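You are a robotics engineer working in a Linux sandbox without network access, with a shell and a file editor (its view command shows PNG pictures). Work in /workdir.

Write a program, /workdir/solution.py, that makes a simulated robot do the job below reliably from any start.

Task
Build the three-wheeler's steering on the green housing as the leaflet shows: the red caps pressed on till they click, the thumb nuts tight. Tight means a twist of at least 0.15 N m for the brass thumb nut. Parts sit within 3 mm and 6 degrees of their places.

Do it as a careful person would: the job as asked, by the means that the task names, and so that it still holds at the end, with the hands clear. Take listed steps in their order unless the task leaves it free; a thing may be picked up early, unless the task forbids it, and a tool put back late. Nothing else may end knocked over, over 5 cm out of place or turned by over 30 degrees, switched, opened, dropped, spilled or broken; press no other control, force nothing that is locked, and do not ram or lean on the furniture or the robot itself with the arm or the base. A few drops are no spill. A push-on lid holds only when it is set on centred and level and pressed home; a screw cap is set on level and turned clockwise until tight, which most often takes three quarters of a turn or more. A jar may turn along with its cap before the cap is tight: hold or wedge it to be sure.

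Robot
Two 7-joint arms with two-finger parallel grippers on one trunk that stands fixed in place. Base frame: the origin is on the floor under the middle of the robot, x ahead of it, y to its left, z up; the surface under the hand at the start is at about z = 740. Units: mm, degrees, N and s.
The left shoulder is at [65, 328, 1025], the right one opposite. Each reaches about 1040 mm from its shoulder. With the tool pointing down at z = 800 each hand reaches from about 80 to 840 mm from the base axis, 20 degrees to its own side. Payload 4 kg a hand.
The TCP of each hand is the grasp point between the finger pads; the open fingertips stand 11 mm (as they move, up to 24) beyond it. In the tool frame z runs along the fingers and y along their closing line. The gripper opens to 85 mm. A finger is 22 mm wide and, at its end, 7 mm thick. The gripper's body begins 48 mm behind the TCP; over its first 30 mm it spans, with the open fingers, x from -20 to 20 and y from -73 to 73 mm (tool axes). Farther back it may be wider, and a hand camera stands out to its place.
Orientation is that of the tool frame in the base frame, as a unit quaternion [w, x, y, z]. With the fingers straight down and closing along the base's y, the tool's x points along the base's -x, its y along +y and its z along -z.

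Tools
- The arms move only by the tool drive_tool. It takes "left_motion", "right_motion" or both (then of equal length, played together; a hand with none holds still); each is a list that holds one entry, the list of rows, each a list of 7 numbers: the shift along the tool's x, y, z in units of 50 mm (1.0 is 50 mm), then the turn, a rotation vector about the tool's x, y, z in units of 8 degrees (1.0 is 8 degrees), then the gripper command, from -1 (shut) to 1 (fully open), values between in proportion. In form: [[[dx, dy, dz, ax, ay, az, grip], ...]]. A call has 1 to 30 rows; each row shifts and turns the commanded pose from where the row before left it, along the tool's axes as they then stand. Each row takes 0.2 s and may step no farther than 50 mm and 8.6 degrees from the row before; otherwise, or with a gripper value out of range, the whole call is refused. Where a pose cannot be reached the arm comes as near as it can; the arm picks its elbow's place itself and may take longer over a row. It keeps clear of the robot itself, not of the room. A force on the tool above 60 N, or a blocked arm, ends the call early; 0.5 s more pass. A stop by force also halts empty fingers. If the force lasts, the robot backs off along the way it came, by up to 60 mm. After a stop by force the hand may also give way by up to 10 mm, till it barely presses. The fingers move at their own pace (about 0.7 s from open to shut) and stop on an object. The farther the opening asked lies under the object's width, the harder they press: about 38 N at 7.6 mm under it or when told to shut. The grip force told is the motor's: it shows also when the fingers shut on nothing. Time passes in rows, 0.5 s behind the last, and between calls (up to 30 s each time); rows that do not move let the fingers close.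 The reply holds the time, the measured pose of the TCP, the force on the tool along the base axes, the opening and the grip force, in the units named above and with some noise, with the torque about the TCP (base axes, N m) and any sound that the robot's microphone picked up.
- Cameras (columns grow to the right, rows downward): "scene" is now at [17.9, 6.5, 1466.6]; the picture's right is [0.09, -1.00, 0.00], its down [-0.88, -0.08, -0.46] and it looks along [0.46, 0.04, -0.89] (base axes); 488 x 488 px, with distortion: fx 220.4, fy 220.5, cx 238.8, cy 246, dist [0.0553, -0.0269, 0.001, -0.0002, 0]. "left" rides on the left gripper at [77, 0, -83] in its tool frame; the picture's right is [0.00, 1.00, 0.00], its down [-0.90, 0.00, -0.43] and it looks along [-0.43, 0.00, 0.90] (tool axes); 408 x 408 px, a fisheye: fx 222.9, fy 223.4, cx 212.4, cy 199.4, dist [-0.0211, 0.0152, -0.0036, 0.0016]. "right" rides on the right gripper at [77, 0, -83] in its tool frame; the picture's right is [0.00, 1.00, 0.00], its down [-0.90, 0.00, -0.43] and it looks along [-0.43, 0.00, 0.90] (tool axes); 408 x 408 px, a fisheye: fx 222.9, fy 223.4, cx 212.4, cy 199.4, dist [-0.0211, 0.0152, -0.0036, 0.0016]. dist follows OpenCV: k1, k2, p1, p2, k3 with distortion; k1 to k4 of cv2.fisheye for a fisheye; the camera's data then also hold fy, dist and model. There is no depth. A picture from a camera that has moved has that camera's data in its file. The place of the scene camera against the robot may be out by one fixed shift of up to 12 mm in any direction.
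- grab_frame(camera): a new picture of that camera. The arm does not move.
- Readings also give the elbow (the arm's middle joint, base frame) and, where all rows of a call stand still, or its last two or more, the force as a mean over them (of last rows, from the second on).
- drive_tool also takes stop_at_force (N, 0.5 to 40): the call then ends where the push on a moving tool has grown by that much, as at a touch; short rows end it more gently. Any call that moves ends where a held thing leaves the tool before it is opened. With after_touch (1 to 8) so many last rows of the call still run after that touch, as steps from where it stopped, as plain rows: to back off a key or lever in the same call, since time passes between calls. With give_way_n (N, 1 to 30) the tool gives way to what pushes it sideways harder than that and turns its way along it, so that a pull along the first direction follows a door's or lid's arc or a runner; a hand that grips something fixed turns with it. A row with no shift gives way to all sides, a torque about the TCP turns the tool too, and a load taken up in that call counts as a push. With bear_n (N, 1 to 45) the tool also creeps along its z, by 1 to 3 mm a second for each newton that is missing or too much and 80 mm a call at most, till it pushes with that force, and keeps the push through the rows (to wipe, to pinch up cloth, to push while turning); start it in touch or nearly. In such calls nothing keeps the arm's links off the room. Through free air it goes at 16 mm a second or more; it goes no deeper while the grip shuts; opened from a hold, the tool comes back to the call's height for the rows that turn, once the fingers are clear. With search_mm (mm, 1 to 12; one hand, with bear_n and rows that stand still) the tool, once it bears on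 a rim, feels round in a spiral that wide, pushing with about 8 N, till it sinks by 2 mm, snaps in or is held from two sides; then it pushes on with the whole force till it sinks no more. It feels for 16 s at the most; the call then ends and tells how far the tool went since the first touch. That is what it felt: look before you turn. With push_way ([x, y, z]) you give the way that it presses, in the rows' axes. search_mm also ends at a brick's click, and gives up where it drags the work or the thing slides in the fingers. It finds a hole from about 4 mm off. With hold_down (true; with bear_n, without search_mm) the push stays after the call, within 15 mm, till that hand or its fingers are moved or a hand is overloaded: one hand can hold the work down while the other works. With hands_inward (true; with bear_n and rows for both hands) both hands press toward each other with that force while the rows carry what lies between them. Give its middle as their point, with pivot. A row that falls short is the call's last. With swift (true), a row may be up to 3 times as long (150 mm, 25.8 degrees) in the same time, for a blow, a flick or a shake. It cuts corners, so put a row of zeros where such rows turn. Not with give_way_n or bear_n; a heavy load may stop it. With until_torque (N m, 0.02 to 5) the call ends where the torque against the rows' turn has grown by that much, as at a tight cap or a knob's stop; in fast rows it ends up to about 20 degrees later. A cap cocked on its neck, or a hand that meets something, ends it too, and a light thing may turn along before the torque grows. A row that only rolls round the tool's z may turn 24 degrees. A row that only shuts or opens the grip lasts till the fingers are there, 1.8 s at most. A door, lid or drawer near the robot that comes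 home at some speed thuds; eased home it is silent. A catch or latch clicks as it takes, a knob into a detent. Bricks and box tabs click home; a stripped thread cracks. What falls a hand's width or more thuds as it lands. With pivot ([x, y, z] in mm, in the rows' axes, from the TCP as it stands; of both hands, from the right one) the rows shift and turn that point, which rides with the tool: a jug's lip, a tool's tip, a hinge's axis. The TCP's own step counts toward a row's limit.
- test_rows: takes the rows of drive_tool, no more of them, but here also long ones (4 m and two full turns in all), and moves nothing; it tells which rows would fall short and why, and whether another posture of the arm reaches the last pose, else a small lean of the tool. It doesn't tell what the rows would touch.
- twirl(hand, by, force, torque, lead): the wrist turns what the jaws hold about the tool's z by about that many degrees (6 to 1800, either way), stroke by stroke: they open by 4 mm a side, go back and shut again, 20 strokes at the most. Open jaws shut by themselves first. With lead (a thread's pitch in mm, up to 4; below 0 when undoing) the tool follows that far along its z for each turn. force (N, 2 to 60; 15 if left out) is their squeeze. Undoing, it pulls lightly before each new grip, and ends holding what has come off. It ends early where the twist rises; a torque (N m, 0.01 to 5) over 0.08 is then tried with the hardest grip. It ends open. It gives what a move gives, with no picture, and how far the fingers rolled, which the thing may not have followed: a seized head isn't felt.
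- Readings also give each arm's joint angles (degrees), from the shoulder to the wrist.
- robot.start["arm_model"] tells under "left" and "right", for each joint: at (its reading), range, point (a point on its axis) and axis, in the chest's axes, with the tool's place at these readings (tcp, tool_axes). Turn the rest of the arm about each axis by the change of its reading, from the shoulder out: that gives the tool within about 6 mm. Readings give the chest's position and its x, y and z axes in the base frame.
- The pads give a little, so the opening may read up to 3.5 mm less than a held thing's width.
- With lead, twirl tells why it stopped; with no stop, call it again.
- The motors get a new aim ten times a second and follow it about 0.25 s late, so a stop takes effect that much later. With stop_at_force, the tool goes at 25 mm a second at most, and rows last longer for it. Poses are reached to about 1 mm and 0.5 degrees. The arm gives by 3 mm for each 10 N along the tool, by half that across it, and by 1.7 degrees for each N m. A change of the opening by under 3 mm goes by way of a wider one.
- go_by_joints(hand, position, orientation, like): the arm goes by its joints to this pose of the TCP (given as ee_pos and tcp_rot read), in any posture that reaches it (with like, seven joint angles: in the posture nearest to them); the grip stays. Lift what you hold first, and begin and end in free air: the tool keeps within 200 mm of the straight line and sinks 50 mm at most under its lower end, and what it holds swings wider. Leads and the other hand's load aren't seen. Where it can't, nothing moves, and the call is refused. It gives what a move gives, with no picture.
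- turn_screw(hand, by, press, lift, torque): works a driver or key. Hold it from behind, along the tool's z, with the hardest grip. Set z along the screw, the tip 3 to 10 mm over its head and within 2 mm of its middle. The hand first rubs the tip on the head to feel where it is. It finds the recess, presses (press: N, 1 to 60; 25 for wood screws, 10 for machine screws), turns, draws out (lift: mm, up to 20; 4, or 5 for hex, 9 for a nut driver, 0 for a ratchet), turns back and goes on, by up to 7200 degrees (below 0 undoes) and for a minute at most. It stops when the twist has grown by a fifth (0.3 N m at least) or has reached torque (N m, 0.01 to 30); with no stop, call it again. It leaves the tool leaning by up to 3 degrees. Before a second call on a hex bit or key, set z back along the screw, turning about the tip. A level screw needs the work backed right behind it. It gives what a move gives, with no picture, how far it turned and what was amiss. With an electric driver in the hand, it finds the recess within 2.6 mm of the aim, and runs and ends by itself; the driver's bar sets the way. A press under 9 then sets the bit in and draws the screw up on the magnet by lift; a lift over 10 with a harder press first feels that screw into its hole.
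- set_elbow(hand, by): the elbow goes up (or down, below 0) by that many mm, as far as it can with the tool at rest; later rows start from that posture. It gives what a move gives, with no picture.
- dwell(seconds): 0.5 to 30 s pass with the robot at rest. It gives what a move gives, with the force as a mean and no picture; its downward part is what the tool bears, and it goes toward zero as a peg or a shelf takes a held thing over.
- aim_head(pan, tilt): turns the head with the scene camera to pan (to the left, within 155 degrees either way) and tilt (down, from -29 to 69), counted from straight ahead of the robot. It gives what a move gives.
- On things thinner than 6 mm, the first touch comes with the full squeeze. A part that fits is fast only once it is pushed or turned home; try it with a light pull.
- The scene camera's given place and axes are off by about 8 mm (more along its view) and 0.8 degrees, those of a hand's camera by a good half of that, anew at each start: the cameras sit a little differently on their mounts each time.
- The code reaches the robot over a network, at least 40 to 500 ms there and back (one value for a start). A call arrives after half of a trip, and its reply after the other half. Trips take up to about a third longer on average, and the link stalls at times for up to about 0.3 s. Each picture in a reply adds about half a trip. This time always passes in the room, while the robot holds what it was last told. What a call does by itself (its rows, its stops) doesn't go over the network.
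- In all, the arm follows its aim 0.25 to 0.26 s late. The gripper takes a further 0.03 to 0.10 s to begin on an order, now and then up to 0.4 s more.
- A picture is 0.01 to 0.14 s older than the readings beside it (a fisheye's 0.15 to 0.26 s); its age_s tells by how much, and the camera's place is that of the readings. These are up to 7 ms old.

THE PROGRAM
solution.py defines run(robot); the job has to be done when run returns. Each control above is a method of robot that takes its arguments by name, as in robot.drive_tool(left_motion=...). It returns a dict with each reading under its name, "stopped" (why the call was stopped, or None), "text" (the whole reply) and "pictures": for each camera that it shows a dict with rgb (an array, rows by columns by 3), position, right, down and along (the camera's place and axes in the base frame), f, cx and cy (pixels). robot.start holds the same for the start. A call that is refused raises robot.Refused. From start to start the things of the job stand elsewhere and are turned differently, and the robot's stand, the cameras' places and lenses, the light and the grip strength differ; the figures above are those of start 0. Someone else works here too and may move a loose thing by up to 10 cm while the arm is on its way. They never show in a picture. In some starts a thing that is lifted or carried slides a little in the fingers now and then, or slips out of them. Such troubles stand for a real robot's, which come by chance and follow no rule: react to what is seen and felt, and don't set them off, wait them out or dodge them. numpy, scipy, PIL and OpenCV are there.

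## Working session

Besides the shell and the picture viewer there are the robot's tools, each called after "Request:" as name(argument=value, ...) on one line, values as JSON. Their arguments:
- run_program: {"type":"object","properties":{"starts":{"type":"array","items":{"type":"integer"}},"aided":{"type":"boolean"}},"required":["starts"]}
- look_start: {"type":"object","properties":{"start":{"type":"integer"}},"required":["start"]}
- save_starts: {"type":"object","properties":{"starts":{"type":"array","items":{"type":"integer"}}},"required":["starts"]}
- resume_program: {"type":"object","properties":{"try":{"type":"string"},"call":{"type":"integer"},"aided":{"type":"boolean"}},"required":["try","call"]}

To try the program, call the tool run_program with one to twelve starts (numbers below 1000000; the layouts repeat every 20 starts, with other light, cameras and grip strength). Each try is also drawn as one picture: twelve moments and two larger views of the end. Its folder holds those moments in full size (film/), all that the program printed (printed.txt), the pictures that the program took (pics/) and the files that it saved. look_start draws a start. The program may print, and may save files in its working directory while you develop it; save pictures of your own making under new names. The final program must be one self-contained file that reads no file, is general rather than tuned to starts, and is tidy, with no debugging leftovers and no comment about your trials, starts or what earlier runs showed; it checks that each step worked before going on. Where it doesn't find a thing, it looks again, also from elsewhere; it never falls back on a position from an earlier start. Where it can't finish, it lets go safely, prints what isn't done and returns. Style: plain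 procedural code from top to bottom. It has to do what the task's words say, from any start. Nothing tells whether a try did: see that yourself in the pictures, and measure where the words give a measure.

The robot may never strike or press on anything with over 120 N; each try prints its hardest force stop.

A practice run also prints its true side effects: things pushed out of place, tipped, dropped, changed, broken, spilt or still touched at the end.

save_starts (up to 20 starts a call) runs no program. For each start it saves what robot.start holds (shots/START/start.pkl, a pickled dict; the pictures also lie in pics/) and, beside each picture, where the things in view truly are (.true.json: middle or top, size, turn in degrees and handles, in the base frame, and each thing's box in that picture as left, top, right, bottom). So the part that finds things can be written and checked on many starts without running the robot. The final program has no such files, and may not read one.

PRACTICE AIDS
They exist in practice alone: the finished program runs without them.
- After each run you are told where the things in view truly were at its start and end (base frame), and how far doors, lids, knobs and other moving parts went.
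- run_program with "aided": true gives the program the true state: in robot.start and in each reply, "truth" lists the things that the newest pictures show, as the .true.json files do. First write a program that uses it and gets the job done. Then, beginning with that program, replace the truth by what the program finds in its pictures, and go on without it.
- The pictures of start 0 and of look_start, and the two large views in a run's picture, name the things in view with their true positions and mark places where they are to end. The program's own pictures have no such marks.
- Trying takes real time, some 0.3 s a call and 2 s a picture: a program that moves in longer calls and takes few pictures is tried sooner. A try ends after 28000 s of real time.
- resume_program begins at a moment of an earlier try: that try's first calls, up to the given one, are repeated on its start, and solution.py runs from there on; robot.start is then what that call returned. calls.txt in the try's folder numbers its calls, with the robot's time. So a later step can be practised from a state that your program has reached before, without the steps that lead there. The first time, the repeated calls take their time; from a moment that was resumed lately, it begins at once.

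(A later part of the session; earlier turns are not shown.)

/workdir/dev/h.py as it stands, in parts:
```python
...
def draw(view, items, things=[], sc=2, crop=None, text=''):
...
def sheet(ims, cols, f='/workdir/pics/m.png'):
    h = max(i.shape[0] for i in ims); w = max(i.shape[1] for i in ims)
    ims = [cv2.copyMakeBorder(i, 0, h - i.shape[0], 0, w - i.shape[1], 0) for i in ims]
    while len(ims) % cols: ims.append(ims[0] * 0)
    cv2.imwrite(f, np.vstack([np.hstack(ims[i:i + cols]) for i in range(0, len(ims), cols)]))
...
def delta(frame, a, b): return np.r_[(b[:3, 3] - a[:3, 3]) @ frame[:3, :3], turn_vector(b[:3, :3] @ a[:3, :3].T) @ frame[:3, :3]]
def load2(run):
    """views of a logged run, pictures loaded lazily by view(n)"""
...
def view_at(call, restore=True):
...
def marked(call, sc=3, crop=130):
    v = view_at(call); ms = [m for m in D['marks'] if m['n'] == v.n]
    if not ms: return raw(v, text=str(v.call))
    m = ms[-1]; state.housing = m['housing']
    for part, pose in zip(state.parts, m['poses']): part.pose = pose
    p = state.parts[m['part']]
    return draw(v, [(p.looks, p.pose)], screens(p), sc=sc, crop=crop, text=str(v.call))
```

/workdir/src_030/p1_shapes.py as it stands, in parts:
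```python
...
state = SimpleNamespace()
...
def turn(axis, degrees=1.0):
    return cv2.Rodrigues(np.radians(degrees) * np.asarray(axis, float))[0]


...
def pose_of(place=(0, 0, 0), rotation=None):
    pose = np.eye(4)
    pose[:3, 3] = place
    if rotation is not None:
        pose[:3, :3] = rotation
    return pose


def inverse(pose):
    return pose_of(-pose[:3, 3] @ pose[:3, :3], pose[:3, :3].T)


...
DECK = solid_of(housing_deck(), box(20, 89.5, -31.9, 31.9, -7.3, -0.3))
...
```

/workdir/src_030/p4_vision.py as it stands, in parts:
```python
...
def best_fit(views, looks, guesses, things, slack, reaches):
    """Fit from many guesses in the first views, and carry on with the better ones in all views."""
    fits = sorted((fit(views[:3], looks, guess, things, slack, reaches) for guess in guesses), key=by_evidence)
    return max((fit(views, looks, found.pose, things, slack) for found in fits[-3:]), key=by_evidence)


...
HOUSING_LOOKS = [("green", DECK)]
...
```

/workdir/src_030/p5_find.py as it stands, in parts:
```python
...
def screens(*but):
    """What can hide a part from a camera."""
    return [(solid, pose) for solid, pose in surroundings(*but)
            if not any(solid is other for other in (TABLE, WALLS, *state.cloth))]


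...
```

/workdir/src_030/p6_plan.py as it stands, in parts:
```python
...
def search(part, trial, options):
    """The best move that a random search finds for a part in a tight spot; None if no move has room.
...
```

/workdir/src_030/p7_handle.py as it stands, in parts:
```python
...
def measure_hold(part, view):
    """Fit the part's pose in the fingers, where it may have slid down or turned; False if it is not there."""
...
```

```bash
cd /workdir && sed -n 95,228p src/p1_shapes.py; cat dev/h.py dev/t_resume.py
```

```text
def cylinder(x, y, radius, z0, z1, sides=24):
    a = np.arange(sides) * 2 * np.pi / sides
    return np.vstack([np.c_[x + radius * np.cos(a), y + radius * np.sin(a), np.full(sides, z)]
                      for z in sorted({z0, z1})])


def solid_of(*lumps):
    points = np.vstack(lumps)
    starts = np.cumsum([0] + [len(lump) for lump in lumps[:-1]])
    middles = np.array([(lump.min(0) + lump.max(0)) / 2 for lump in lumps])
    radii = np.array([np.linalg.norm(lump - m, axis=1).max() for lump, m in zip(lumps, middles)])
    return SimpleNamespace(lumps=lumps, points=points, starts=starts, middles=middles, radii=radii,
                           bounds=np.maximum.reduceat(points @ BEARINGS.T, starts))


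def gap(solid, pose, other, other_pose, sweep=(0, 0, 0)):
    """The least clearance between two solids while the first one shifts by `sweep`."""
    relative = inverse(other_pose) @ pose
    sweep = np.asarray(sweep, float) @ other_pose[:3, :3]
    middles = apply(relative, solid.middles) @ BEARINGS.T + np.minimum(BEARINGS @ sweep, 0)
    rough = (middles[:, None] - other.bounds).max(2) - solid.radii[:, None]
    if rough.min() > 15:
        return rough.min()
    axes = relative[:3, :3].T
    across = unit(np.cross(axes[:, None], np.eye(3)).reshape(9, 3) + 1e-9)
    ways = np.vstack([BEARINGS, BEARINGS @ axes, across, -across])
    low = np.minimum.reduceat(ways @ apply(relative, solid.points).T, solid.starts, axis=1)
    high = np.maximum.reduceat(ways @ other.points.T, other.starts, axis=1)
    low += np.minimum(ways @ sweep, 0)[:, None]
    return (low[:, :, None] - high[:, None]).max(0).min()


def clearance(solid, pose, things, sweep=(0, 0, 0)):
    return min([gap(solid, pose, other, at, sweep) for other, at in things], default=99.0)


def inside(point, things, margin=0.0):
    return any((BEARINGS @ apply(inverse(pose), point) < solid.bounds + margin).all(1).any() for solid, pose in things)


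def hidden(eye, points, things, margin=1.0):
    """Which points have one of the things between them and the eye."""
    result = np.zeros(len(points), bool)
    for solid, pose in things if len(points) else []:
        ways = pose[:3, :3] @ BEARINGS.T
        start, run = (eye - pose[:3, 3]) @ ways, (points - eye) @ ways + 1e-9
        for bounds in solid.bounds[(start + np.minimum(run.min(0), 0) < solid.bounds + margin).all(1)]:
            share = (bounds + margin - start) / run
            result |= np.where(run < 0, share, 0).max(1) < np.where(run > 0, share, 0.975).min(1)
    return result


def in_the_way(things, eyes, place, radius):
    """The things' lumps that may hide a ball of this radius from one of the eyes."""
    line = np.vstack([np.linspace(eye, place, 30) for eye in eyes])
    kept = []
    for solid, pose in things:
        beyond = (apply(inverse(pose), line) @ BEARINGS.T)[:, None] - solid.bounds
        near = (beyond.max(2) < np.tile(np.linspace(8, radius + 8, 30), len(eyes))[:, None]).any(0)
        if near.any():
            kept.append((SimpleNamespace(bounds=solid.bounds[near]), pose))
    return kept


def housing_deck():
    corners = [(20.1, 70.1), (-40.9, 70.1), (-73.2, 50.8)]
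    rim = np.vstack([cylinder(x, s * y, 14.5, 0, 0) for x, y in corners for s in (1, -1)])
    rim = cv2.convexHull(rim[:, :2].astype(np.float32))[:, 0]
    return np.array([[x, y, z] for x, y in rim for z in (-7.3, -0.3)], float)


def tyre(y, z):
    rings = [cylinder(0, 0, 37.3 + 12.65 * np.cos(a), 12 * np.sin(a), 12 * np.sin(a), 40)
             for a in np.radians(np.arange(-90, 91, 18))]
    return np.vstack(rings)[:, [0, 2, 1]] + [0, y, z]


TABLE_Z, BOARD_Z, WALL_Y = -52.0, -40.0, 600.0
SIDES = (1, -1)
DECK = solid_of(housing_deck(), box(20, 89.5, -31.9, 31.9, -7.3, -0.3))
FITTINGS = solid_of(
    box(-61.3, -58.7, -34.3, 34.3, 0, 7), box(-41.3, -38.7, -34.3, 34.3, 0, 7),
    *[lump for s in SIDES for lump in (
        cylinder(0, 68 * s, 4, 0, 42, 8), cylinder(0, 32 * s, 8, 0, 28.5, 8),
        cylinder(0, 32 * s, 3, 28.5, 47, 8), box(-61, -39, 31.7 * s, 34.3 * s, 0, 7),
        box(-84.5, -70.8, 14 * s, 23.3 * s, 0, 12))])
BOARD = solid_of(
    box(-120, 180, -380, 380, TABLE_Z, BOARD_Z), box(-101, 48, -55, 55, BOARD_Z, -3.5),
    *[lump for s in SIDES for lump in (
        cylinder(105, 265 * s, 9, BOARD_Z, 0, 8), cylinder(105, 265 * s, 4, 0, 20, 8),
        box(124, 156, 101 + 45 * s, 109 + 45 * s, BOARD_Z, -23),
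        box(118, 162, -109 + 45 * s, -101 + 45 * s, BOARD_Z, -30),
        *[cylinder(-70, y * s, 7, BOARD_Z, -32, 8) for y in (195, 255, 315)])])
TABLE = solid_of(box(-400, 400, -900, WALL_Y, -100, TABLE_Z))
LEAFLET = solid_of(np.array([[x, y, z] for x, z in ((195, TABLE_Z), (318, 215), (390, 215), (390, TABLE_Z))
                             for y in (-211, 211)], float))
WALLS = solid_of(box(-900, 500, WALL_Y, 900, -100, 900), box(400, 700, -900, 900, -100, 900))


def fingertip(opening):
    """How far the fingertips stand beyond the TCP at this opening."""
    return np.sqrt(57.15 ** 2 - (opening / 2 - 6) ** 2) - 32.85


def hand_solids(opening):
    """The fingers' ends, their links and the back of the hand, in the tool's frame."""
    key = round(opening)
    if key not in state.hand_solids:
        y, tip = key / 2, fingertip(key)
        fingers = []
        links = [np.vstack([box(-15, 15, -18, 18, -50, -48), box(-20, 20, -42, 42, -100, -80)])]
        for s in SIDES:
            fingers += [box(-11, 11, s * y, s * (y + 7), tip - 38, tip),
                        box(-7.5, 7.5, s * (y + 6), s * (y + 13), tip - 38, tip - 7.5),
                        box(-14, 14, s * (y + 1), s * (y + 14), tip - 52, tip - 37)]
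            links.append(np.vstack([box(-19.5, 19.5, s * (y + 6), s * (y + 14), tip - 52, tip - 40),
                                    box(-8, 8, s * (y + 14), s * (y + 31), tip - 56, tip - 43),
                                    box(-8, 8, s * 40, s * (65 + y / 5), -80, -62),
                                    box(-19.5, 19.5, s * 8, s * 20, -85, -75)]))
        back = [cylinder(0, 0, 42, -350, -97, 12), box(-57, -28, -20, 20, -120, -78),
                box(64, 101, -17, 17, -118, -80), box(30, 82, -46, 46, -165, -140)]
        state.hand_solids[key] = solid_of(*fingers), solid_of(*links), solid_of(*back)
    return state.hand_solids[key]


def surroundings(*but):
    """Everything known to stand in the room as (solid, pose), except these parts."""
    things = [(solid, np.eye(4)) for solid in (TABLE, BOARD, LEAFLET, WALLS, *state.cloth)]
    things += [(DECK, state.housing), (FITTINGS, state.housing)]
    return things + [(part.solid, part.pose) for part in state.parts
                     if part.pose is not None and not any(part is other for other in but)]


import pickle, json, glob, sys, time, os
for _f in sorted(glob.glob('/workdir/src/p*.py')): exec(compile(open(_f).read(), _f, 'exec'))
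np.set_printoptions(suppress=True, precision=2, linewidth=170)
def boot(s):
    st = pickle.load(open(f'/workdir/shots/{s%20}/start.pkl', 'rb'))
    wake(SimpleNamespace(start=st, aim_head=lambda **k: st, grab_frame=lambda **k: st))
def pngview(f):
    p = json.load(open(f[:-4] + '.json')); arm = state.arms[1 if 'left' in f else -1]
    axes = Rotation.from_matrix(np.array([p[k] for k in ("right", "down", "along")]).T).as_matrix()
    R = axes @ Rotation.from_matrix(np.array([[0, 1, 0], [-.903, 0, -.43], [-.43, 0, .903]])).as_matrix()
    raw = pose_of(np.array(p['position']) - R @ [77, 0, -83], R)
    v = SimpleNamespace(arm=arm, rgb=cv2.imread(f)[..., ::-1].astype(np.float32), maps={}, axes=axes, raw_tool=raw, opening=85,
        focal=np.array([p['f'], p['fy']]), centre=np.array([p['cx'], p['cy']]), dist=np.array(p['dist']))
    if arm.lens is None: arm.lens = (np.array(p["position"]) - raw[:3, 3]) @ axes
    place_camera(v); return v
def draw(view, items, things=[], sc=2, crop=None, text=''):
    im = cv2.resize(np.ascontiguousarray(view.rgb[..., ::-1]).astype(np.uint8), None, fx=sc, fy=sc, interpolation=cv2.INTER_CUBIC)
    for looks, pose in items:
        e = match_edges(view, looks, pose, things, 2)
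        for p, ok, d in zip(project(view, e[:, :3]), e[:, 7], e[:, 6]):
            cv2.circle(im, tuple(np.round((p + .5) * sc - .5).astype(int).tolist()), 1 if sc > 2 else 0, (255, 255, 0) if ok and abs(d) < 1 else (255, 0, 255), -1)
    if crop:
        looks, pose = items[0]; c = (project(view, apply(pose, looks[0][1].middles[0])) + .5) * sc
        im = cv2.getRectSubPix(im, (int(crop * sc), int(crop * sc)), (float(c[0]), float(c[1])))
    cv2.putText(im, text, (3, 12), 0, .4, (255, 255, 255), 1)
    return im
def sheet(ims, cols, f='/workdir/pics/m.png'):
    h = max(i.shape[0] for i in ims); w = max(i.shape[1] for i in ims)
    ims = [cv2.copyMakeBorder(i, 0, h - i.shape[0], 0, w - i.shape[1], 0) for i in ims]
    while len(ims) % cols: ims.append(ims[0] * 0)
    cv2.imwrite(f, np.vstack([np.hstack(ims[i:i + cols]) for i in range(0, len(ims), cols)]))
def load(run):
    d = pickle.load(open(f'{run}/data.pkl', 'rb')); boot(int(run.split('start')[1]))
    state.arms = d['arms']; vs = []
    for p in d['views']:
        v = SimpleNamespace(**p); v.arm = state.arms[v.side]; v.rgb = v.rgb.astype(np.float32); v.maps = {}; place_camera(v); vs.append(v)
    for a in state.arms.values(): balance_colours(a, [v for v in vs if v.arm is a and v.tag == 'cal']); adjust_mount(a, [v for v in vs if v.arm is a and v.tag in ('cal','over')]); [place_camera(v) for v in vs]
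    for t in d['truth']: t['c'] = apply(inverse(state.arms[1].board), t['centre'])
    return vs, d['truth']
RUNS = sorted(glob.glob('/workdir/runs/011*'))
def raw(v, sc=1, text=''): return draw(v, [], sc=sc, text=text)
def note(*a): pass
def mark(*a): pass
def delta(frame, a, b): return np.r_[(b[:3, 3] - a[:3, 3]) @ frame[:3, :3], turn_vector(b[:3, :3] @ a[:3, :3].T) @ frame[:3, :3]]
def load2(run):
    """views of a logged run, pictures loaded lazily by view(n)"""
    global D, RUN
    RUN = glob.glob(f'/workdir/runs/{run}')[-1]
    D = pickle.load(open(f'{RUN}/data.pkl', 'rb')); boot(int(RUN.split('start')[1]))
    state.arms, state.cloth, state.housing = D['arms'], D['cloth'], D['housing']
    for p, (pose, fitted) in zip(state.parts, D['parts']): p.pose, p.fitted = pose, fitted
    D['files'] = sorted([f for f in glob.glob(f'{RUN}/pics/*.png') if not os.path.basename(f).startswith('000_')], key=lambda f: int(os.path.basename(f).split('_')[0]))
    return D
def view_at(call, restore=True):
    p = min(D['views'], key=lambda v: abs(v['call'] - call))
    v = SimpleNamespace(**p); v.arm = state.arms[v.side]; v.maps = {}; v.n = [q is p for q in D['views']].index(True)
    v.rgb = cv2.imread(D['files'][v.pic - 1])[..., ::-1].astype(np.float32); place_camera(v)
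    if restore:
        state.housing = v.housing
        for part, pose in zip(state.parts, v.poses): part.pose = pose
    for t in v.truth: t['c'] = apply(inverse(v.arm.board), t['centre'])
    return v
def marked(call, sc=3, crop=130):
    v = view_at(call); ms = [m for m in D['marks'] if m['n'] == v.n]
    if not ms: return raw(v, text=str(v.call))
    m = ms[-1]; state.housing = m['housing']
    for part, pose in zip(state.parts, m['poses']): part.pose = pose
    p = state.parts[m['part']]
    return draw(v, [(p.looks, p.pose)], screens(p), sc=sc, crop=crop, text=str(v.call))

def take_stock():
    d = pickle.load(open(RESUME, 'rb'))
    state.arms, state.cloth, state.housing = d['arms'], d['cloth'], d['housing']; DEV.calls = d['calls']
    for p, (pose, fitted) in zip(state.parts, d['parts']): p.pose, p.fitted = pose, fitted
    return True
def make_arm(*a): return None
```

```bash
cd /workdir && cat src/p4_vision.py | sed -n 95,325p
```

```text
# ---------------------------------------------------------------- fitting outlines

def outline(view, solid, pose, spacing):
    """Points on the solid's outline as this camera sees it, and the outline's direction there."""
    points = apply(pose, solid.points)
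    local = (points - view.eye) @ up_turn(points.mean(0) - view.eye).T
    flat = local[:, :2] / np.maximum(local[:, 2:], 1) * view.focal[0]
    hulls = [start + cv2.convexHull(flat[start:start + len(lump)].astype(np.float32), returnPoints=False)[:, 0]
             for start, lump in zip(solid.starts, solid.lumps)]
    a, b = np.concatenate(hulls), np.concatenate([piece for hull in hulls for piece in (hull[1:], hull[:1])])
    sides = flat[b] - flat[a]
    lengths = np.hypot(sides[:, 0], sides[:, 1]) + 1e-9
    ends = np.cumsum(lengths)
    along = np.arange(spacing / 2, min(ends[-1], 5000), spacing)
    k = np.searchsorted(ends, along)
    share = ((ends[k] - along) / lengths[k])[:, None]
    if len(hulls) > 1:
        spots = local[a[k]] * share + local[b[k]] * (1 - share)
        spots = spots[:, :2] / np.maximum(spots[:, 2:], 1) * view.focal[0]
        outward = sides[:, ::-1] * [1, -1] / lengths[:, None]
        firsts = np.cumsum([0] + [len(hull) for hull in hulls[:-1]])
        outside = np.maximum.reduceat(spots @ outward.T - np.sum(flat[a] * outward, axis=1), firsts, axis=1)
        alone = (outside < 1).sum(1) < 2
        k, share = k[alone], share[alone]
    return points[a[k]] * share + points[b[k]] * (1 - share), unit(points[b[k]] - points[a[k]])


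def match_edges(view, looks, pose, things, reach):
    """Seek the picture's edge across each outline point, up to `reach` pixels to either side.

    Each row holds the point (3), how its shift moves it outward in the picture (3), how far
    outward the edge lies, and whether there is one.
    """
    rows = [np.zeros((0, 8))]
    for colour, solid in looks:
        points, ways = outline(view, solid, pose, 2.0 if reach < 4 else 3.5)
        seen = in_sight(view, points, things + [(other, pose) for _, other in looks if other is not solid])
        if not seen.any():
            continue
        points, ways = points[seen], ways[seen]
        pixels = project(view, points)
        change = project(view, points[:, None] + 0.1 * np.eye(3)) * 10 - pixels[:, None] * 10
        along = unit(np.einsum("nk,nkp->np", ways, change))
        outward = along[:, ::-1] * [1, -1]
        steps = np.arange(-reach - 3, reach + 3.1, 0.5)
        line = pixels[:, None] + outward[:, None] * steps[:, None]
        profile = sum(sample(view.rgb, line + along[:, None] * d, cv2.INTER_CUBIC) for d in (-0.5, 0.5))
        contrast = np.linalg.norm(gaussian_filter1d(profile, 1.0, axis=1, order=1), axis=2)
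        own = sample(colour_map(view, colour), line)
        drop = np.maximum(own[:, 3:-9], own[:, :-12]) - np.minimum(own[:, 9:-3], own[:, 12:])
        before, here, after = contrast[:, 5:-7], contrast[:, 6:-6], contrast[:, 7:-5]
        merit = (here * drop * (drop > 0.3) * (here >= before) * (here >= after)
                 * np.exp(-0.5 * (steps[6:-6] / reach) ** 2))
        best = np.arange(len(points)), merit.argmax(1)
        fine = 0.25 * (before - after)[best] / np.minimum((before - 2 * here + after)[best], -1e-6)
        rows.append(np.c_[points, np.einsum("nkp,np->nk", change, outward),
                          steps[6:-6][best[1]] + np.clip(fine, -0.3, 0.3), merit[best] > 2])
    return np.vstack(rows)


def edge_equations(edges, centre, reach):
    """Weighted linear equations for the shift and the turn about `centre` that close the misfits."""
    weight = edges[:, 7] / np.sqrt(1 + (edges[:, 6] / max(0.5, reach / 3)) ** 2)
    slopes = np.c_[edges[:, 3:6], np.radians(np.cross(edges[:, :3] - centre, edges[:, 3:6]))]
    return slopes * weight[:, None], edges[:, 6] * weight


def verdict(pose, edges):
    """A pose with the share of its visible outline that has an edge, and the evidence in sum."""
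    matched = np.sum(edges[:, 7] * np.exp(-0.5 * (edges[:, 6] / 0.9) ** 2))
    return SimpleNamespace(pose=pose, share=matched / max(len(edges), 12), evidence=matched - 0.4 * len(edges))


def judge(views, looks, pose, things):
    return verdict(pose, np.vstack([match_edges(view, looks, pose, things, 2) for view in views]))


def fit(views, looks, pose, things, slack, reaches=(6, 4, 3, 2, 2), axes=np.eye(3)):
    """Move a pose until its outline lies on the pictures' edges, and judge it.

    `slack` tells how far it may well be off, along the three axes and about them.
    """
    to_board = np.kron(np.eye(2), axes) * slack
    moved = np.zeros(6)
    for reach in reaches:
        edges = np.vstack([match_edges(view, looks, pose, things, reach) for view in views])
        centre = apply(pose, looks[0][1].middles[0])
        for _ in range(3):
            slopes, misfits = edge_equations(edges, centre, reach)
            slopes = slopes @ to_board
            step = np.linalg.solve(slopes.T @ slopes + np.eye(6), slopes.T @ misfits - moved)
            moved += step
            shift, roll = np.split(to_board @ step, 2)
            edges[:, 6] -= np.sum(edges[:, 3:6] * (shift + np.cross(np.radians(roll), edges[:, :3] - centre)), axis=1)
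            pose = shifted(turned_about(pose, centre, turn(roll)), shift)
    return judge(views, looks, pose, things)


def best_fit(views, looks, guesses, things, slack, reaches):
    """Fit from many guesses in the first views, and carry on with the better ones in all views."""
    fits = sorted((fit(views[:3], looks, guess, things, slack, reaches) for guess in guesses), key=by_evidence)
    return max((fit(views, looks, found.pose, things, slack) for found in fits[-3:]), key=by_evidence)


def by_evidence(found):
    return found.evidence


# ---------------------------------------------------------------- the housing and the cameras' mounts

CAMERA_PLACE, CAMERA_WAY = np.array([77, 0, -83]), np.array([-0.43, 0, 0.903])
HOUSING_LOOKS = [("green", DECK)]
LYING = np.array([10, 10, 5, 0.01, 0.01, 20])
FREE = np.array([10, 10, 5, 15, 15, 20])


def spot_housing():
    """Roughly where the housing is in the base frame: the head camera's largest bright green patch."""
    for pan, tilt in ((0, 52), (25, 52), (-25, 52), (0, 35)):
        state.reading = state.robot.aim_head(pan=pan, tilt=tilt)
        picture = state.robot.grab_frame(camera="scene")["pictures"]["scene"]
        red, green, blue = cv2.split(cv2.GaussianBlur(np.asarray(picture["rgb"], np.float32), (0, 0), 1))
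        mask = ((green > 1.2 * red) & (green > 1.7 * blue) & (green > 30)).astype(np.uint8)
        _, _, stats, middles = cv2.connectedComponentsWithStats(mask)
        lens = np.array([[picture["f"], 0, picture["cx"]], [0, picture["fy"], picture["cy"]], [0, 0, 1]])
        for k in 1 + np.argsort(-stats[1:, cv2.CC_STAT_AREA]):
            u, v = cv2.undistortPoints(middles[k].reshape(1, 1, 2), lens, np.array(picture["dist"])).ravel()
            ray = np.array([u, v, 1]) @ [picture["right"], picture["down"], picture["along"]]
            depth = (740 - TABLE_Z - picture["position"][2]) / ray[2]
            area = stats[k, cv2.CC_STAT_AREA] * (depth / picture["f"]) ** 2 / abs(ray[2])
            if depth > 0 and 14000 < area < 34000:
                return np.array(picture["position"]) + depth * ray + 22 * X
    return None


def camera_pose(target, away, heading, pitch):
    """The tool's pose whose camera looks at the target from this far, heading this way and pitched down."""
    rotation = turn(Z, heading) @ turn(Y, 115.5 + pitch)
    return pose_of(target - rotation @ (CAMERA_PLACE + away * CAMERA_WAY), rotation)


def look(arm, target, away, heading, pitch, past=(), others=()):
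    """A view of the target, from the nearest place to the wished one that is clear and in reach.

    If it can, the camera sees past the things in `past`, and from another side than in the `others`.
    """
    things, target = surroundings(), np.array(target, float)
    changes = np.array([(dh, dp, da) for dh in range(-180, 180, 15) for dp in range(-30, 50, 8) for da in (0, 40, 90, 160)])
    poses = np.array([camera_pose(target, away + da, heading + dh, pitch + dp) for dh, dp, da in changes])
    eyes = poses[:, :3] @ [*CAMERA_PLACE, 1]
    poor = hidden(target + 2 * Z, eyes, past, 0)
    for view in others:
        poor |= unit(eyes - target) @ unit(view.eye - target) > 0.965
    for pose in poses[np.argsort(np.abs(changes) @ [1 / 2, 1, 1 / 3] + 70 * poor, kind="stable")]:
        if strain(arm, pose) < 0.8 and min(clearance(s, pose, things, 100 * Z) for s in hand_solids(85)) > 18:
            arm.opening = 85.0
            travel(arm, pose)
            break
    return take_view(arm)


def patches(view, colour, mask=True):
    """The picture's patches of a colour, as the ray through each one's middle and its solid angle."""
    _, _, stats, middles = cv2.connectedComponentsWithStats(((colour_map(view, colour, False) > 0.5) & mask).astype(np.uint8))
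    return [(ray, area / view.focal[0] ** 2) for ray, area in zip(rays(view, middles[1:]), stats[1:, cv2.CC_STAT_AREA])
            if ray[2] < -0.4 and area > 12]


def at_height(view, ray, height):
    return view.eye + ray * (height - view.eye[2]) / ray[..., 2:]


def balance_colours(arm, views):
    """Take the board's bare wood as the measure of this camera's brightness and colour cast."""
    wood = np.array([[x, y * s, BOARD_Z] for x in range(-100, 170, 20) for y in range(105, 185, 15) for s in SIDES])
    seen = [sample(view.rgb, project(view, wood)[None])[0][in_sight(view, wood, [(DECK, np.eye(4))])] for view in views]
    arm.tint = np.array([150, 125, 92]) / np.median(np.vstack(seen), axis=0)
    for view in views:
        view.maps.clear()


def adjust_mount(arm, views):
    """Fit the board's frame and the camera's true mount together to the housing's outline."""
    things = [(FITTINGS, np.eye(4)), (BOARD, np.eye(4))]
    for reach in (14, 10, 6, 4, 3, 2, 2, 2):
        slopes, misfits = [0.2 * np.eye(10)], [np.zeros(10)]
        for view in views:
            place_camera(view)
            edges = match_edges(view, HOUSING_LOOKS, np.eye(4), things, reach)
            of_housing, misfit = edge_equations(edges, np.zeros(3), reach)
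            of_camera, _ = edge_equations(edges, view.eye, reach)
            slopes.append(np.c_[of_housing[:, [0, 1, 2, 5]], -of_camera @ np.kron(np.eye(2), view.axes)])
            misfits.append(misfit)
        step = np.linalg.lstsq(np.vstack(slopes), np.hstack(misfits), rcond=None)[0]
        set_board(arm, pose_of(step[:3], turn(Z, step[3])))
        arm.lens, arm.lens_turn = arm.lens + step[4:7], turn(step[7:]) @ arm.lens_turn
    for view in views:
        place_camera(view)
    return judge(views, HOUSING_LOOKS, np.eye(4), things).share > 0.5


def calibrate(arm):
    """Take views all round the housing and over the table; none are given if the housing is not found."""
    views = [look(arm, (0, 0, 0), away, -arm.side * heading, pitch)
             for away, heading, pitch in ((240, 90, 85), (210, 90, 42), (210, 135, 65), (220, 190, 95), (230, 250, 80))]
    balance_colours(arm, views)
    green = patches(views[0], "green")
    if not green:
        return []
    middle = at_height(views[0], max(green, key=lambda patch: patch[1])[0], 0)
    guesses = [pose_of(middle, turn(Z, yaw)) @ pose_of(10 * X) for yaw in range(-45, 46, 15)]
    set_board(arm, best_fit(views[:1], HOUSING_LOOKS, guesses, [], [20, 20, 20, 0, 0, 30], (16, 12, 5)).pose)
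    if not adjust_mount(arm, views):
        return []
    views += overview(arm)
    return views if adjust_mount(arm, views) else []


def overview(arm):
    """Views that cover this arm's half of the table."""
    return [look(arm, (x, y * arm.side, TABLE_Z), 330, 180, pitch)
            for x, y, pitch in ((40, 200, 92), (230, 340, 92), (40, 420, 92), (-150, 420, 66), (-150, 170, 66))]


def wake(robot):
    state.robot, state.reading = robot, robot.start
    state.cloth, state.sounds, state.hand_solids = [], [], {}
    state.housing, state.parts = np.eye(4), leaflet_order()
    state.arms = {1: make_arm("left", 1), -1: make_arm("right", -1)}
```

```bash
cd /workdir && export OMP_NUM_THREADS=1 OPENBLAS_NUM_THREADS=1 && cat > /tmp/a.py <<'EOF'
exec(open('/workdir/dev/h.py').read())
load2('030_start148')
ims=[marked(c, sc=1.5, crop=None) if False else marked(c,1,408) for c in (319,321,330)]
v=view_at(321); part=state.parts[6]
m=[m for m in D['marks'] if m['n']==view_at(319).n][-1]; v0=view_at(319)
hold=inverse(v0.tool)@m['poses'][6]
v=view_at(321); part.hold=hold
def note(*a): print(*a)
for i in range(3):
    measure_hold(part,v); ims.append(draw(v,[(part.looks,part.pose)],screens(part),sc=1,crop=408))
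sheet(ims,3)
EOF
python3 /tmp/a.py
```

```text
hold 0.21623890299810805 -36.935980497380285 [-3.59 -1.3   0.01  0.35 -0.38 -1.57] slid 0.5224744862198311 21.555509574690262 [-14.78   1.76  15.6   -1.17 -12.08  -1.35]
hold 0.7165853250999579 54.452675917192764 [-1.83 -0.69  2.33  0.17  0.77  0.98] slid 0.735946805095991 58.11879728160643 [-1.53 -0.73  2.47  0.29  1.86  0.9 ]
hold 0.73120738693304 56.63646316554984 [-0.07 -0.14  0.43  0.15  1.15 -0.02] slid 0.7480895962251363 59.5233209544983 [-1.36 -0.13  0.44  0.14 -4.4   0.05]
```

View /workdir/pics/m.png

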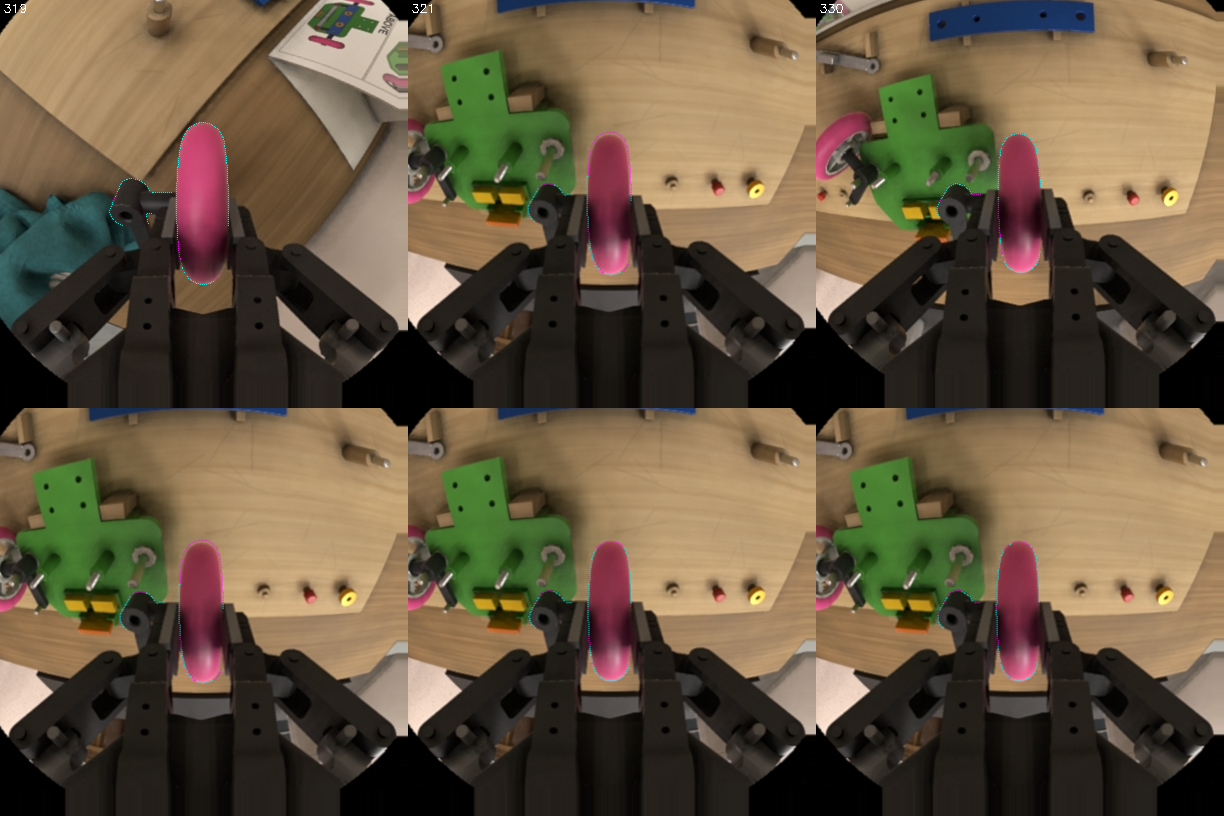

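```bash
cd /workdir && export OMP_NUM_THREADS=1 OPENBLAS_NUM_THREADS=1 && cat runs/0{23,27,30}_*/log.txt | grep -E " housing " | awk '{s=$4; b=int(s*10); h[b]++} END{for(i=0;i<=10;i++) print i/10, h[i]}'; grep -E " housing 0\.[0-5]" runs/0{23,27,30}_*/log.txt | grep -v start148 | sed 's/  */ /g' | head -20
cat > /tmp/b.py <<'EOF'
exec(open('/workdir/dev/h.py').read())
load2('030_start148')
calls=[v['call'] for v in D['views']]
def last(c,n): return [x for x in calls if x<=c][-n:]
for c,n in ((330,1),(378,3),(426,1),(436,1),(445,1),(453,1),(463,1),(483,3),(495,3),(541,3)):
    views=[view_at(x) for x in last(c,n)]
    things = [(solid, pose) for solid, pose in screens() if solid is not DECK]
    t=time.time()
    guesses = [state.housing @ pose_of([x, y, 0], turn(Z, yaw)) for x, y, yaw in product((0, -14, 14), repeat=3)]
    out=[]
    for tip in (0,0.5,2):
        m=best_fit(views, HOUSING_LOOKS, guesses, things, [10, 10, tip, tip, tip, 5], (20, 14, 8, 4))
        out+= [round(m.share,2), delta(np.eye(4),np.eye(4),m.pose).round(1)]
    print(c,*out,round(time.time()-t,1))
EOF
python3 /tmp/b.py; sed -n 150,311p src/p5_find.py
```

```text
0 8
0.1 3
0.2 3
0.3 
0.4 
0.5 
0.6 3
0.7 24
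0.8 606
0.9 307
1 
330 0.68 [-2.9 -4.2  0.   0.   0.   3.2] 0.89 [-2.8 -3.   0.   0.8  2.4  3.3] 0.91 [-2.7 -3.4  1.   0.3  2.9  3.5] 1.7
378 0.57 [-2.2 -2.8  0.   0.   0.   2.9] 0.71 [-1.8 -2.7  1.7  0.1  2.5  3.1] 0.71 [-1.8 -2.7  1.8  0.   2.6  3.1] 5.9
426 0.3 [-39.   13.4   1.9   0.2   2.2  -1.6] 0.32 [-38.1  14.6   1.9  -0.6   2.3  -2.4] 0.3 [-34.9  14.2  -0.5  -2.1   4.3  -4.4] 1.8
436 0.26 [-26.5  11.    1.9  -0.4   2.1   0.7] 0.27 [-25.8  11.5   1.9  -0.6   2.5   0.2] 0.27 [-26.1  11.4   2.   -0.9   2.3   0.6] 1.8
445 0.27 [-13.9  42.7   2.    0.8   2.   -5.4] 0.29 [-14.1  42.7   1.9   1.    1.7  -5.3] 0.19 [-36.2 -15.4   0.2   0.7   2.2  11.8] 1.9
453 0.31 [-24.8  20.9   1.4  -0.3   2.2  -5.7] 0.3 [-24.8  21.    1.8  -0.1   2.3  -5.7] 0.29 [-20.6  19.8   0.7  -0.1   3.1  -6. ] 1.8
463 0.18 [ 23.3   0.8   0.8  -0.1   2.2 -15.6] 0.14 [-42.3   1.6   1.6   0.4   2.   -4.4] 0.24 [-14.3  44.1   1.4   2.6  -0.  -10.2] 1.7
483 0.11 [ 34.  -11.8   0.8   0.2   2.2  -5.4] 0.08 [ 12.2 -29.2   3.   -0.    0.3 -15.7] 0.17 [ 27.2   3.9   0.5   7.5  -4.6 -19.2] 5.0
495 0.07 [ 49.4 -18.2   0.8   0.3   2.2  19.8] 0.08 [ 53.2 -16.8   0.3   0.9   3.2  18.1] 0.13 [ 42.    2.3  -6.    8.1  -0.5 -17.7] 4.7
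541 0.15 [ 26.6   5.4   0.    0.    0.  -19.5] 0.16 [ 25.9   5.3   1.4  -0.2  -1.  -19.8] 0.2 [ 26.4   6.   -6.8  -0.4  -7.5 -20.2] 4.8
               for lean, yaw in [(90, 0)] + [(30, yaw) for yaw in range(0, 360, 30)]]
    wheel = best_fit(views, part.looks[:1], guesses, things, FREE, (16, 12, 8, 4))
    if wheel.share < 0.4:
        return wheel
    guesses = [rolled(part, wheel.pose @ turned_about(np.eye(4), part.looks[0][1].middles[0], flip), roll)
               for flip in HALF_TURNS[:2] for roll in range(0, 360, 15)]
    guesses = [guess for guess in guesses if lowest(part, guess) > TABLE_Z - 9] or guesses
    guesses.sort(key=lambda pose: -body_match(part, views, pose, things))
    return max((fit(views, part.looks, guess, things, FREE) for guess in guesses[:5]), key=by_evidence)


def identify(part, views, place):
    """The part's most likely pose with its middle near this place, from the views that show it best."""
    probes = place + radius_of(part) * box(-0.5, 0.5, -0.5, 0.5, 0, 0.2)
    views = sorted(views, key=lambda view: np.linalg.norm(view.eye - place)
                   / (in_sight(view, probes, screens(part)).mean() ** 2 + 0.01))[:4]
    things = in_the_way(screens(part), [view.eye for view in views], place, radius_of(part) + 5)
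    found = (identify_knuckle if part.name == "knuckle" else identify_plain)(part, views, place, things)
    middle = apply(found.pose, part.looks[0][1].middles[0])
    on_its_pin = np.hypot(*(middle - (state.housing @ part.goal)[:3, 3])[:2]) < 5 and middle[2] > 0
    if middle[2] < TABLE_Z or (inside(middle, screens(part)) and not on_its_pin):
        found.share = 0
    elif part.name != "knuckle":
        found.share *= ramp(max(fill(view, part.looks, found.pose, things) for view in views), 0.2, 0.6)
    return found


def mirrored(pose):
    """Where the other knuckle would be if its wheel and arm lay as this one's do."""
    return pose @ pose_of(24 * Z, turn(X, 180))


def survey(parts, views):
    """Give each of these parts its pose from the views; twins go to the side of their places."""
    for name in ("knuckle", "plate", "cap", "block", "rod", "bush", "nut", "reflector"):
        twins, fits = [part for part in parts if part.name == name], []
        for place in sightings(twins[0], views)[:len(twins) + 4] if twins else []:
            if sum(found.share > 0.8 for found in fits) < len(twins):
                fits.append(identify(twins[0], views, place))
        poses = []
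        for found in sorted(fits, key=lambda found: -found.share):
            if found.share > 0.5 and all(gap(twins[0].solid, found.pose, twins[0].solid, pose) > -2 for pose in poses):
                poses.append(found.pose)
        for part, pose in zip(twins, sorted(poses[:len(twins)], key=lambda pose: -pose[1, 3])):
            part.pose = mirrored(pose) if name == "knuckle" and part is not twins[0] else pose


def spot_cloth(views):
    """The heap of cloth beside the board, if there is one, as a solid to keep clear of."""
    masks = [(colour_map(view, "teal") > 0.5) & table_mask(view) for view in views]
    view, mask = max(zip(views, masks), key=lambda pair: pair[1].sum())
    if mask.sum() < 1500:
        return []
    rim = max(cv2.findContours(mask.astype(np.uint8), cv2.RETR_EXTERNAL, cv2.CHAIN_APPROX_NONE)[0], key=len)
    foot = at_height(view, rays(view, cv2.convexHull(rim)[:, 0]), TABLE_Z + 25) - 25 * Z
    return [solid_of(np.vstack([foot, foot - 30 * unit(foot - foot.mean(0)) + 70 * Z]))]


def examine(part, place, again=True):
    """Look closely from several sides for the part near this place; True if it is found."""
    arm, views, found = nearest_arm(place), [], None
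    sides = [(-arm.side * heading, pitch) for heading, pitch in ((125, 55), (180, 85), (235, 55), (80, 50), (180, 45))]
    if part.name == "knuckle":
        x, y, _ = middle_of(part) - apply(part.pose, 12 * Z)
        sides[:3] = [(np.degrees(np.arctan2(y, x)) + aside, 42) for aside in (-70, 0, 70)]
    for heading, pitch in sides:
        views.append(look(arm, place, 200 if is_large(part) else 165, heading + 25 * part.misses, pitch, screens(part), views))
        if len(views) < 3:
            continue
        places = sorted(sightings(part, views)[:4], key=lambda other: np.linalg.norm(other - place))
        fits = [identify(part, views, other) for other in places[:2] + [place] if np.linalg.norm(other - place) < 160]
        found = max(fits, key=lambda one: one.share * (one.evidence > 10))
        if found.share > 0.72:
            break
    if found.share < 0.52 or found.evidence < 10:
        return False
    part.pose = find_tab(part, views, found.pose) if part.name == "rod" else found.pose
    if again and (np.linalg.norm(middle_of(part) - place) > 35 or found.share < 0.65):
        return examine(part, middle_of(part), False)
    above_ground = lowest(part, part.pose) - ground(middle_of(part))
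    if abs(above_ground) < 2.5 and not is_large(part):
        part.pose = shifted(part.pose, -above_ground * Z)
    if part.name == "cap" and not on_holder(middle_of(part)):
        find_hole(part, arm, views)
    return part.name != "knuckle" or right_way_round(part, views)


def tab_merit(part, views, pose):
    """How well the rod's tab and tongue fit the views, with a little in favour of its standing upright."""
    edges = np.vstack([match_edges(view, part.looks, pose, screens(part), 2) for view in views])
    return verdict(pose, edges[np.abs(apply(inverse(pose), edges[:, :3])[:, 1]) < 15]).evidence + 4.5 * (pose[2, 2] > 0.9)


def find_tab(part, views, pose):
    """The bar's outline tells little of the rod's roll: give the pose rolled to fit the tab, at rest if in doubt."""
    level, rolls = rolled(part, pose, np.degrees(np.arctan2(pose[2, 0], pose[2, 2]))), range(-180, 180, 3)
    merits = [tab_merit(part, views, rolled(part, level, roll)) for roll in rolls]
    best = rolls[gaussian_filter1d(merits, 1, mode="wrap").argmax()]
    if abs(abs(best) - ROD_ON_SIDE) < 7:
        best = np.copysign(ROD_ON_SIDE, best)
    poses = [fit(views, part.looks, rolled(part, level, roll), screens(part), LYING, (3, 2)).pose for roll in (best, 0, 180)]
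    return max(poses, key=lambda one: tab_merit(part, views, one) + 8 * (abs(one[2, 0]) < 0.01))


def find_hole(part, arm, views):
    """A cap's outline is the same from both ends: turn its pose so that its foot is the end with the dark hole."""
    x, y, z = part.pose[:3, 2]
    if abs(z) < 0.7:
        views = views + [look(arm, middle_of(part), 165, np.degrees(np.arctan2(y * s, x * s)), 38) for s in SIDES]
    vote = 0
    for view in views:
        end = np.sign(part.pose[:3, 2] @ (view.eye - middle_of(part)))
        facing = abs(part.pose[:3, 2] @ unit(view.eye - middle_of(part)))
        hole, rim = (apply(part.pose, cylinder(0, 0, radius, 6 * end, 6 * end, 8)) for radius in (1, 5))
        if facing > 0.45 and in_sight(view, hole, screens(part)).all():
            dark, light = (np.median(sample(view.rgb, project(view, ring)[None])[0, :, 0]) for ring in (hole, rim))
            vote += end * facing * (dark / light - 0.85)
            note("hole", end, facing, dark / light)  #D
    if vote < 0:
        part.pose = part.pose @ pose_of(rotation=turn(Y, 180))


def right_way_round(part, views):
    """Tell the two mirror knuckles apart by their pins; if they were mixed up, swap them and say False."""
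    twin = next(other for other in named(part.name) if other is not part)
    own, other = (fit(views, one.looks, pose, screens(part), FREE) for one, pose in ((part, part.pose), (twin, mirrored(part.pose))))
    if twin.fitted or other.evidence < own.evidence + 8:
        return True
    part.pose, twin.pose = None if twin.pose is None else mirrored(twin.pose), other.pose
    return False


def nook_views(arm):
    """Close views over the housing and under its rim, on this arm's side."""
    views = []
    for x, y, z, heading, pitch in ((-40, 30, 5, 150, 50), (-80, 65, -34, 180, 80), (-45, 85, -34, 50, 45),
                                    (-10, 85, -34, 90, 55), (30, 80, -34, 140, 45), (70, 35, -34, 100, 45),
                                    (130, 60, -34, 90, 70), (190, 130, -34, 80, 60)):
        views.append(look(arm, (x, y * arm.side, z), 200, -arm.side * heading, pitch, screens(), views))
    return views


def locate(part):
    """Find the part where it was last seen, or else anywhere on the table, or in the nooks round the housing."""
    last = np.zeros(3) if part.pose is None else middle_of(part)
    if part.pose is not None and examine(part, np.array([*last[:2], min(last[2], ground(last) + 45)])):
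        return True
    first = nearest_arm(last)
    for search in (overview, nook_views):
        for arm in (first, state.arms[-first.side]):
            part.pose = None
            views = search(arm)
            fits = [identify(part, views, place) for place in sightings(part, views)]
            note("SEARCH:", arm.name, search.__name__, [(round(f.share, 2), f.pose[:3, 3]) for f in fits])  #D
            for found in sorted(fits, key=lambda one: -one.share)[:2]:
                part.pose = found.pose
                if found.share > 0.2 and examine(part, middle_of(part)):
                    return True
    part.pose = None
    return False
```

```bash
cd /workdir && export OMP_NUM_THREADS=1 OPENBLAS_NUM_THREADS=1 && cat > /tmp/a.py <<'EOF'
exec(open('/workdir/dev/h.py').read())
load2('030_start148')
ims=[]
for c in (378,411,424,426,483,541):
    v=view_at(c); ims.append(draw(v,[(HOUSING_LOOKS,np.eye(4))],[],sc=1,text=str(v.call)))
sheet(ims,3)
EOF
python3 /tmp/a.py
```

```text
(no output)
```

View /workdir/pics/m.png

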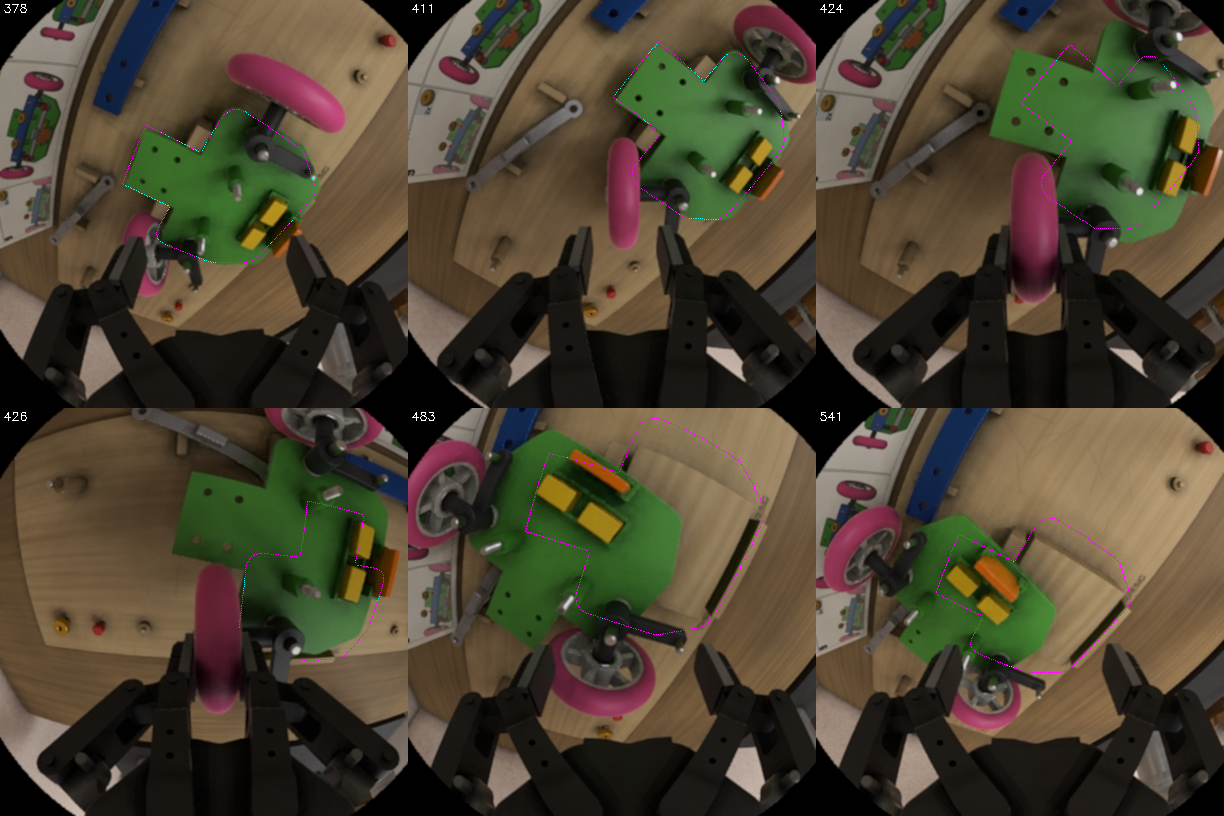

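```bash
cd /workdir && cat > dev/retries.py <<'EOF'
import sys,glob,re,collections
tot=collections.Counter(); bad=collections.defaultdict(list)
for f in sorted(sum([glob.glob(f'/workdir/runs/{g}/log.txt') for g in sys.argv[1:]],[])):
    cur=None; ev=[]
    def flush():
        if cur and any('lowered' in e for e in ev):
            tot[cur]+=1
            if sum(' housing ' in e for e in ev[:max(i for i,e in enumerate(ev) if 'lowered' in e)])>1: bad[cur].append((f.split('/')[-2],ev[:]))
    for l in open(f):
        l=re.sub(' +',' ',l.strip()).split(' ',1)[1]
        if '=====' in l: flush(); cur=l.split()[2]; ev=[]
        elif re.search('lowered|searched|caught| housing | hold |levelled',l): ev.append(l)
    flush()
print(tot,{k:len(v) for k,v in bad.items()})
for k in ('knuckle','plate'):
    for r,ev in bad[k]:
        if '148' in r: continue
        print('##',k,r)
        for e in ev[:14]: print('  ',e[:130])
EOF
python3 dev/retries.py '019*' '020*' '021*' '022*' '023*' '027*' '030*'
```

```text
Counter({'block': 122, 'knuckle': 119, 'cap': 119, 'bush': 118, 'nut': 115, 'reflector': 62, 'rod': 58, 'plate': 58}) {'cap': 4, 'knuckle': 3, 'block': 1, 'nut': 1, 'reflector': 1}
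## knuckle 019_start42
   #371 hold 0.77 87.56 [-0.1 0.6 -3.6 -0.4 -1.4 0.6] slid 0.79 93.91 [ 0. 0.7 -4. -0.6 -1.7 0.4]
   #373 housing 0.87 75.40 [-2. 2.5 0.9 -0. 2.6 -3. ]
   #373 hold 0.82 97.22 [-0.2 -0.1 0.1 0.1 1. -0.1] slid 0.82 97.25 [-0.2 -0.1 0.1 0. 1. -0.1]
   #379 lowered [ 0.5 -0.1 36.6 0.2 -0.2 -0.2] [0.5, -0.1, -2.0] True
   #380 searched [-4.5 -3.5 -0.3 0.5 -0.1 4. ]
   #382 housing 0.83 67.67 [-11.9 -0.2 0.9 -0.1 2.6 0.1]
   #382 hold 0.81 96.00 [-0.3 -0.3 -0.8 0.8 -0.5 -0.1] slid 0.81 96.03 [-0.3 -0.3 -0.8 0.8 -0.5 -0.1]
   #388 lowered [ 0.7 0.1 37.8 0. -0.2 0.1] [0.5, 0.0, -2.2] True
   #389 searched [ 0.4 -1. 0.5 0.3 -0.2 1.5]
   #399 housing 0.78 251.35 [-11.9 -0.4 0.9 -0.1 2.5 0.7]
```

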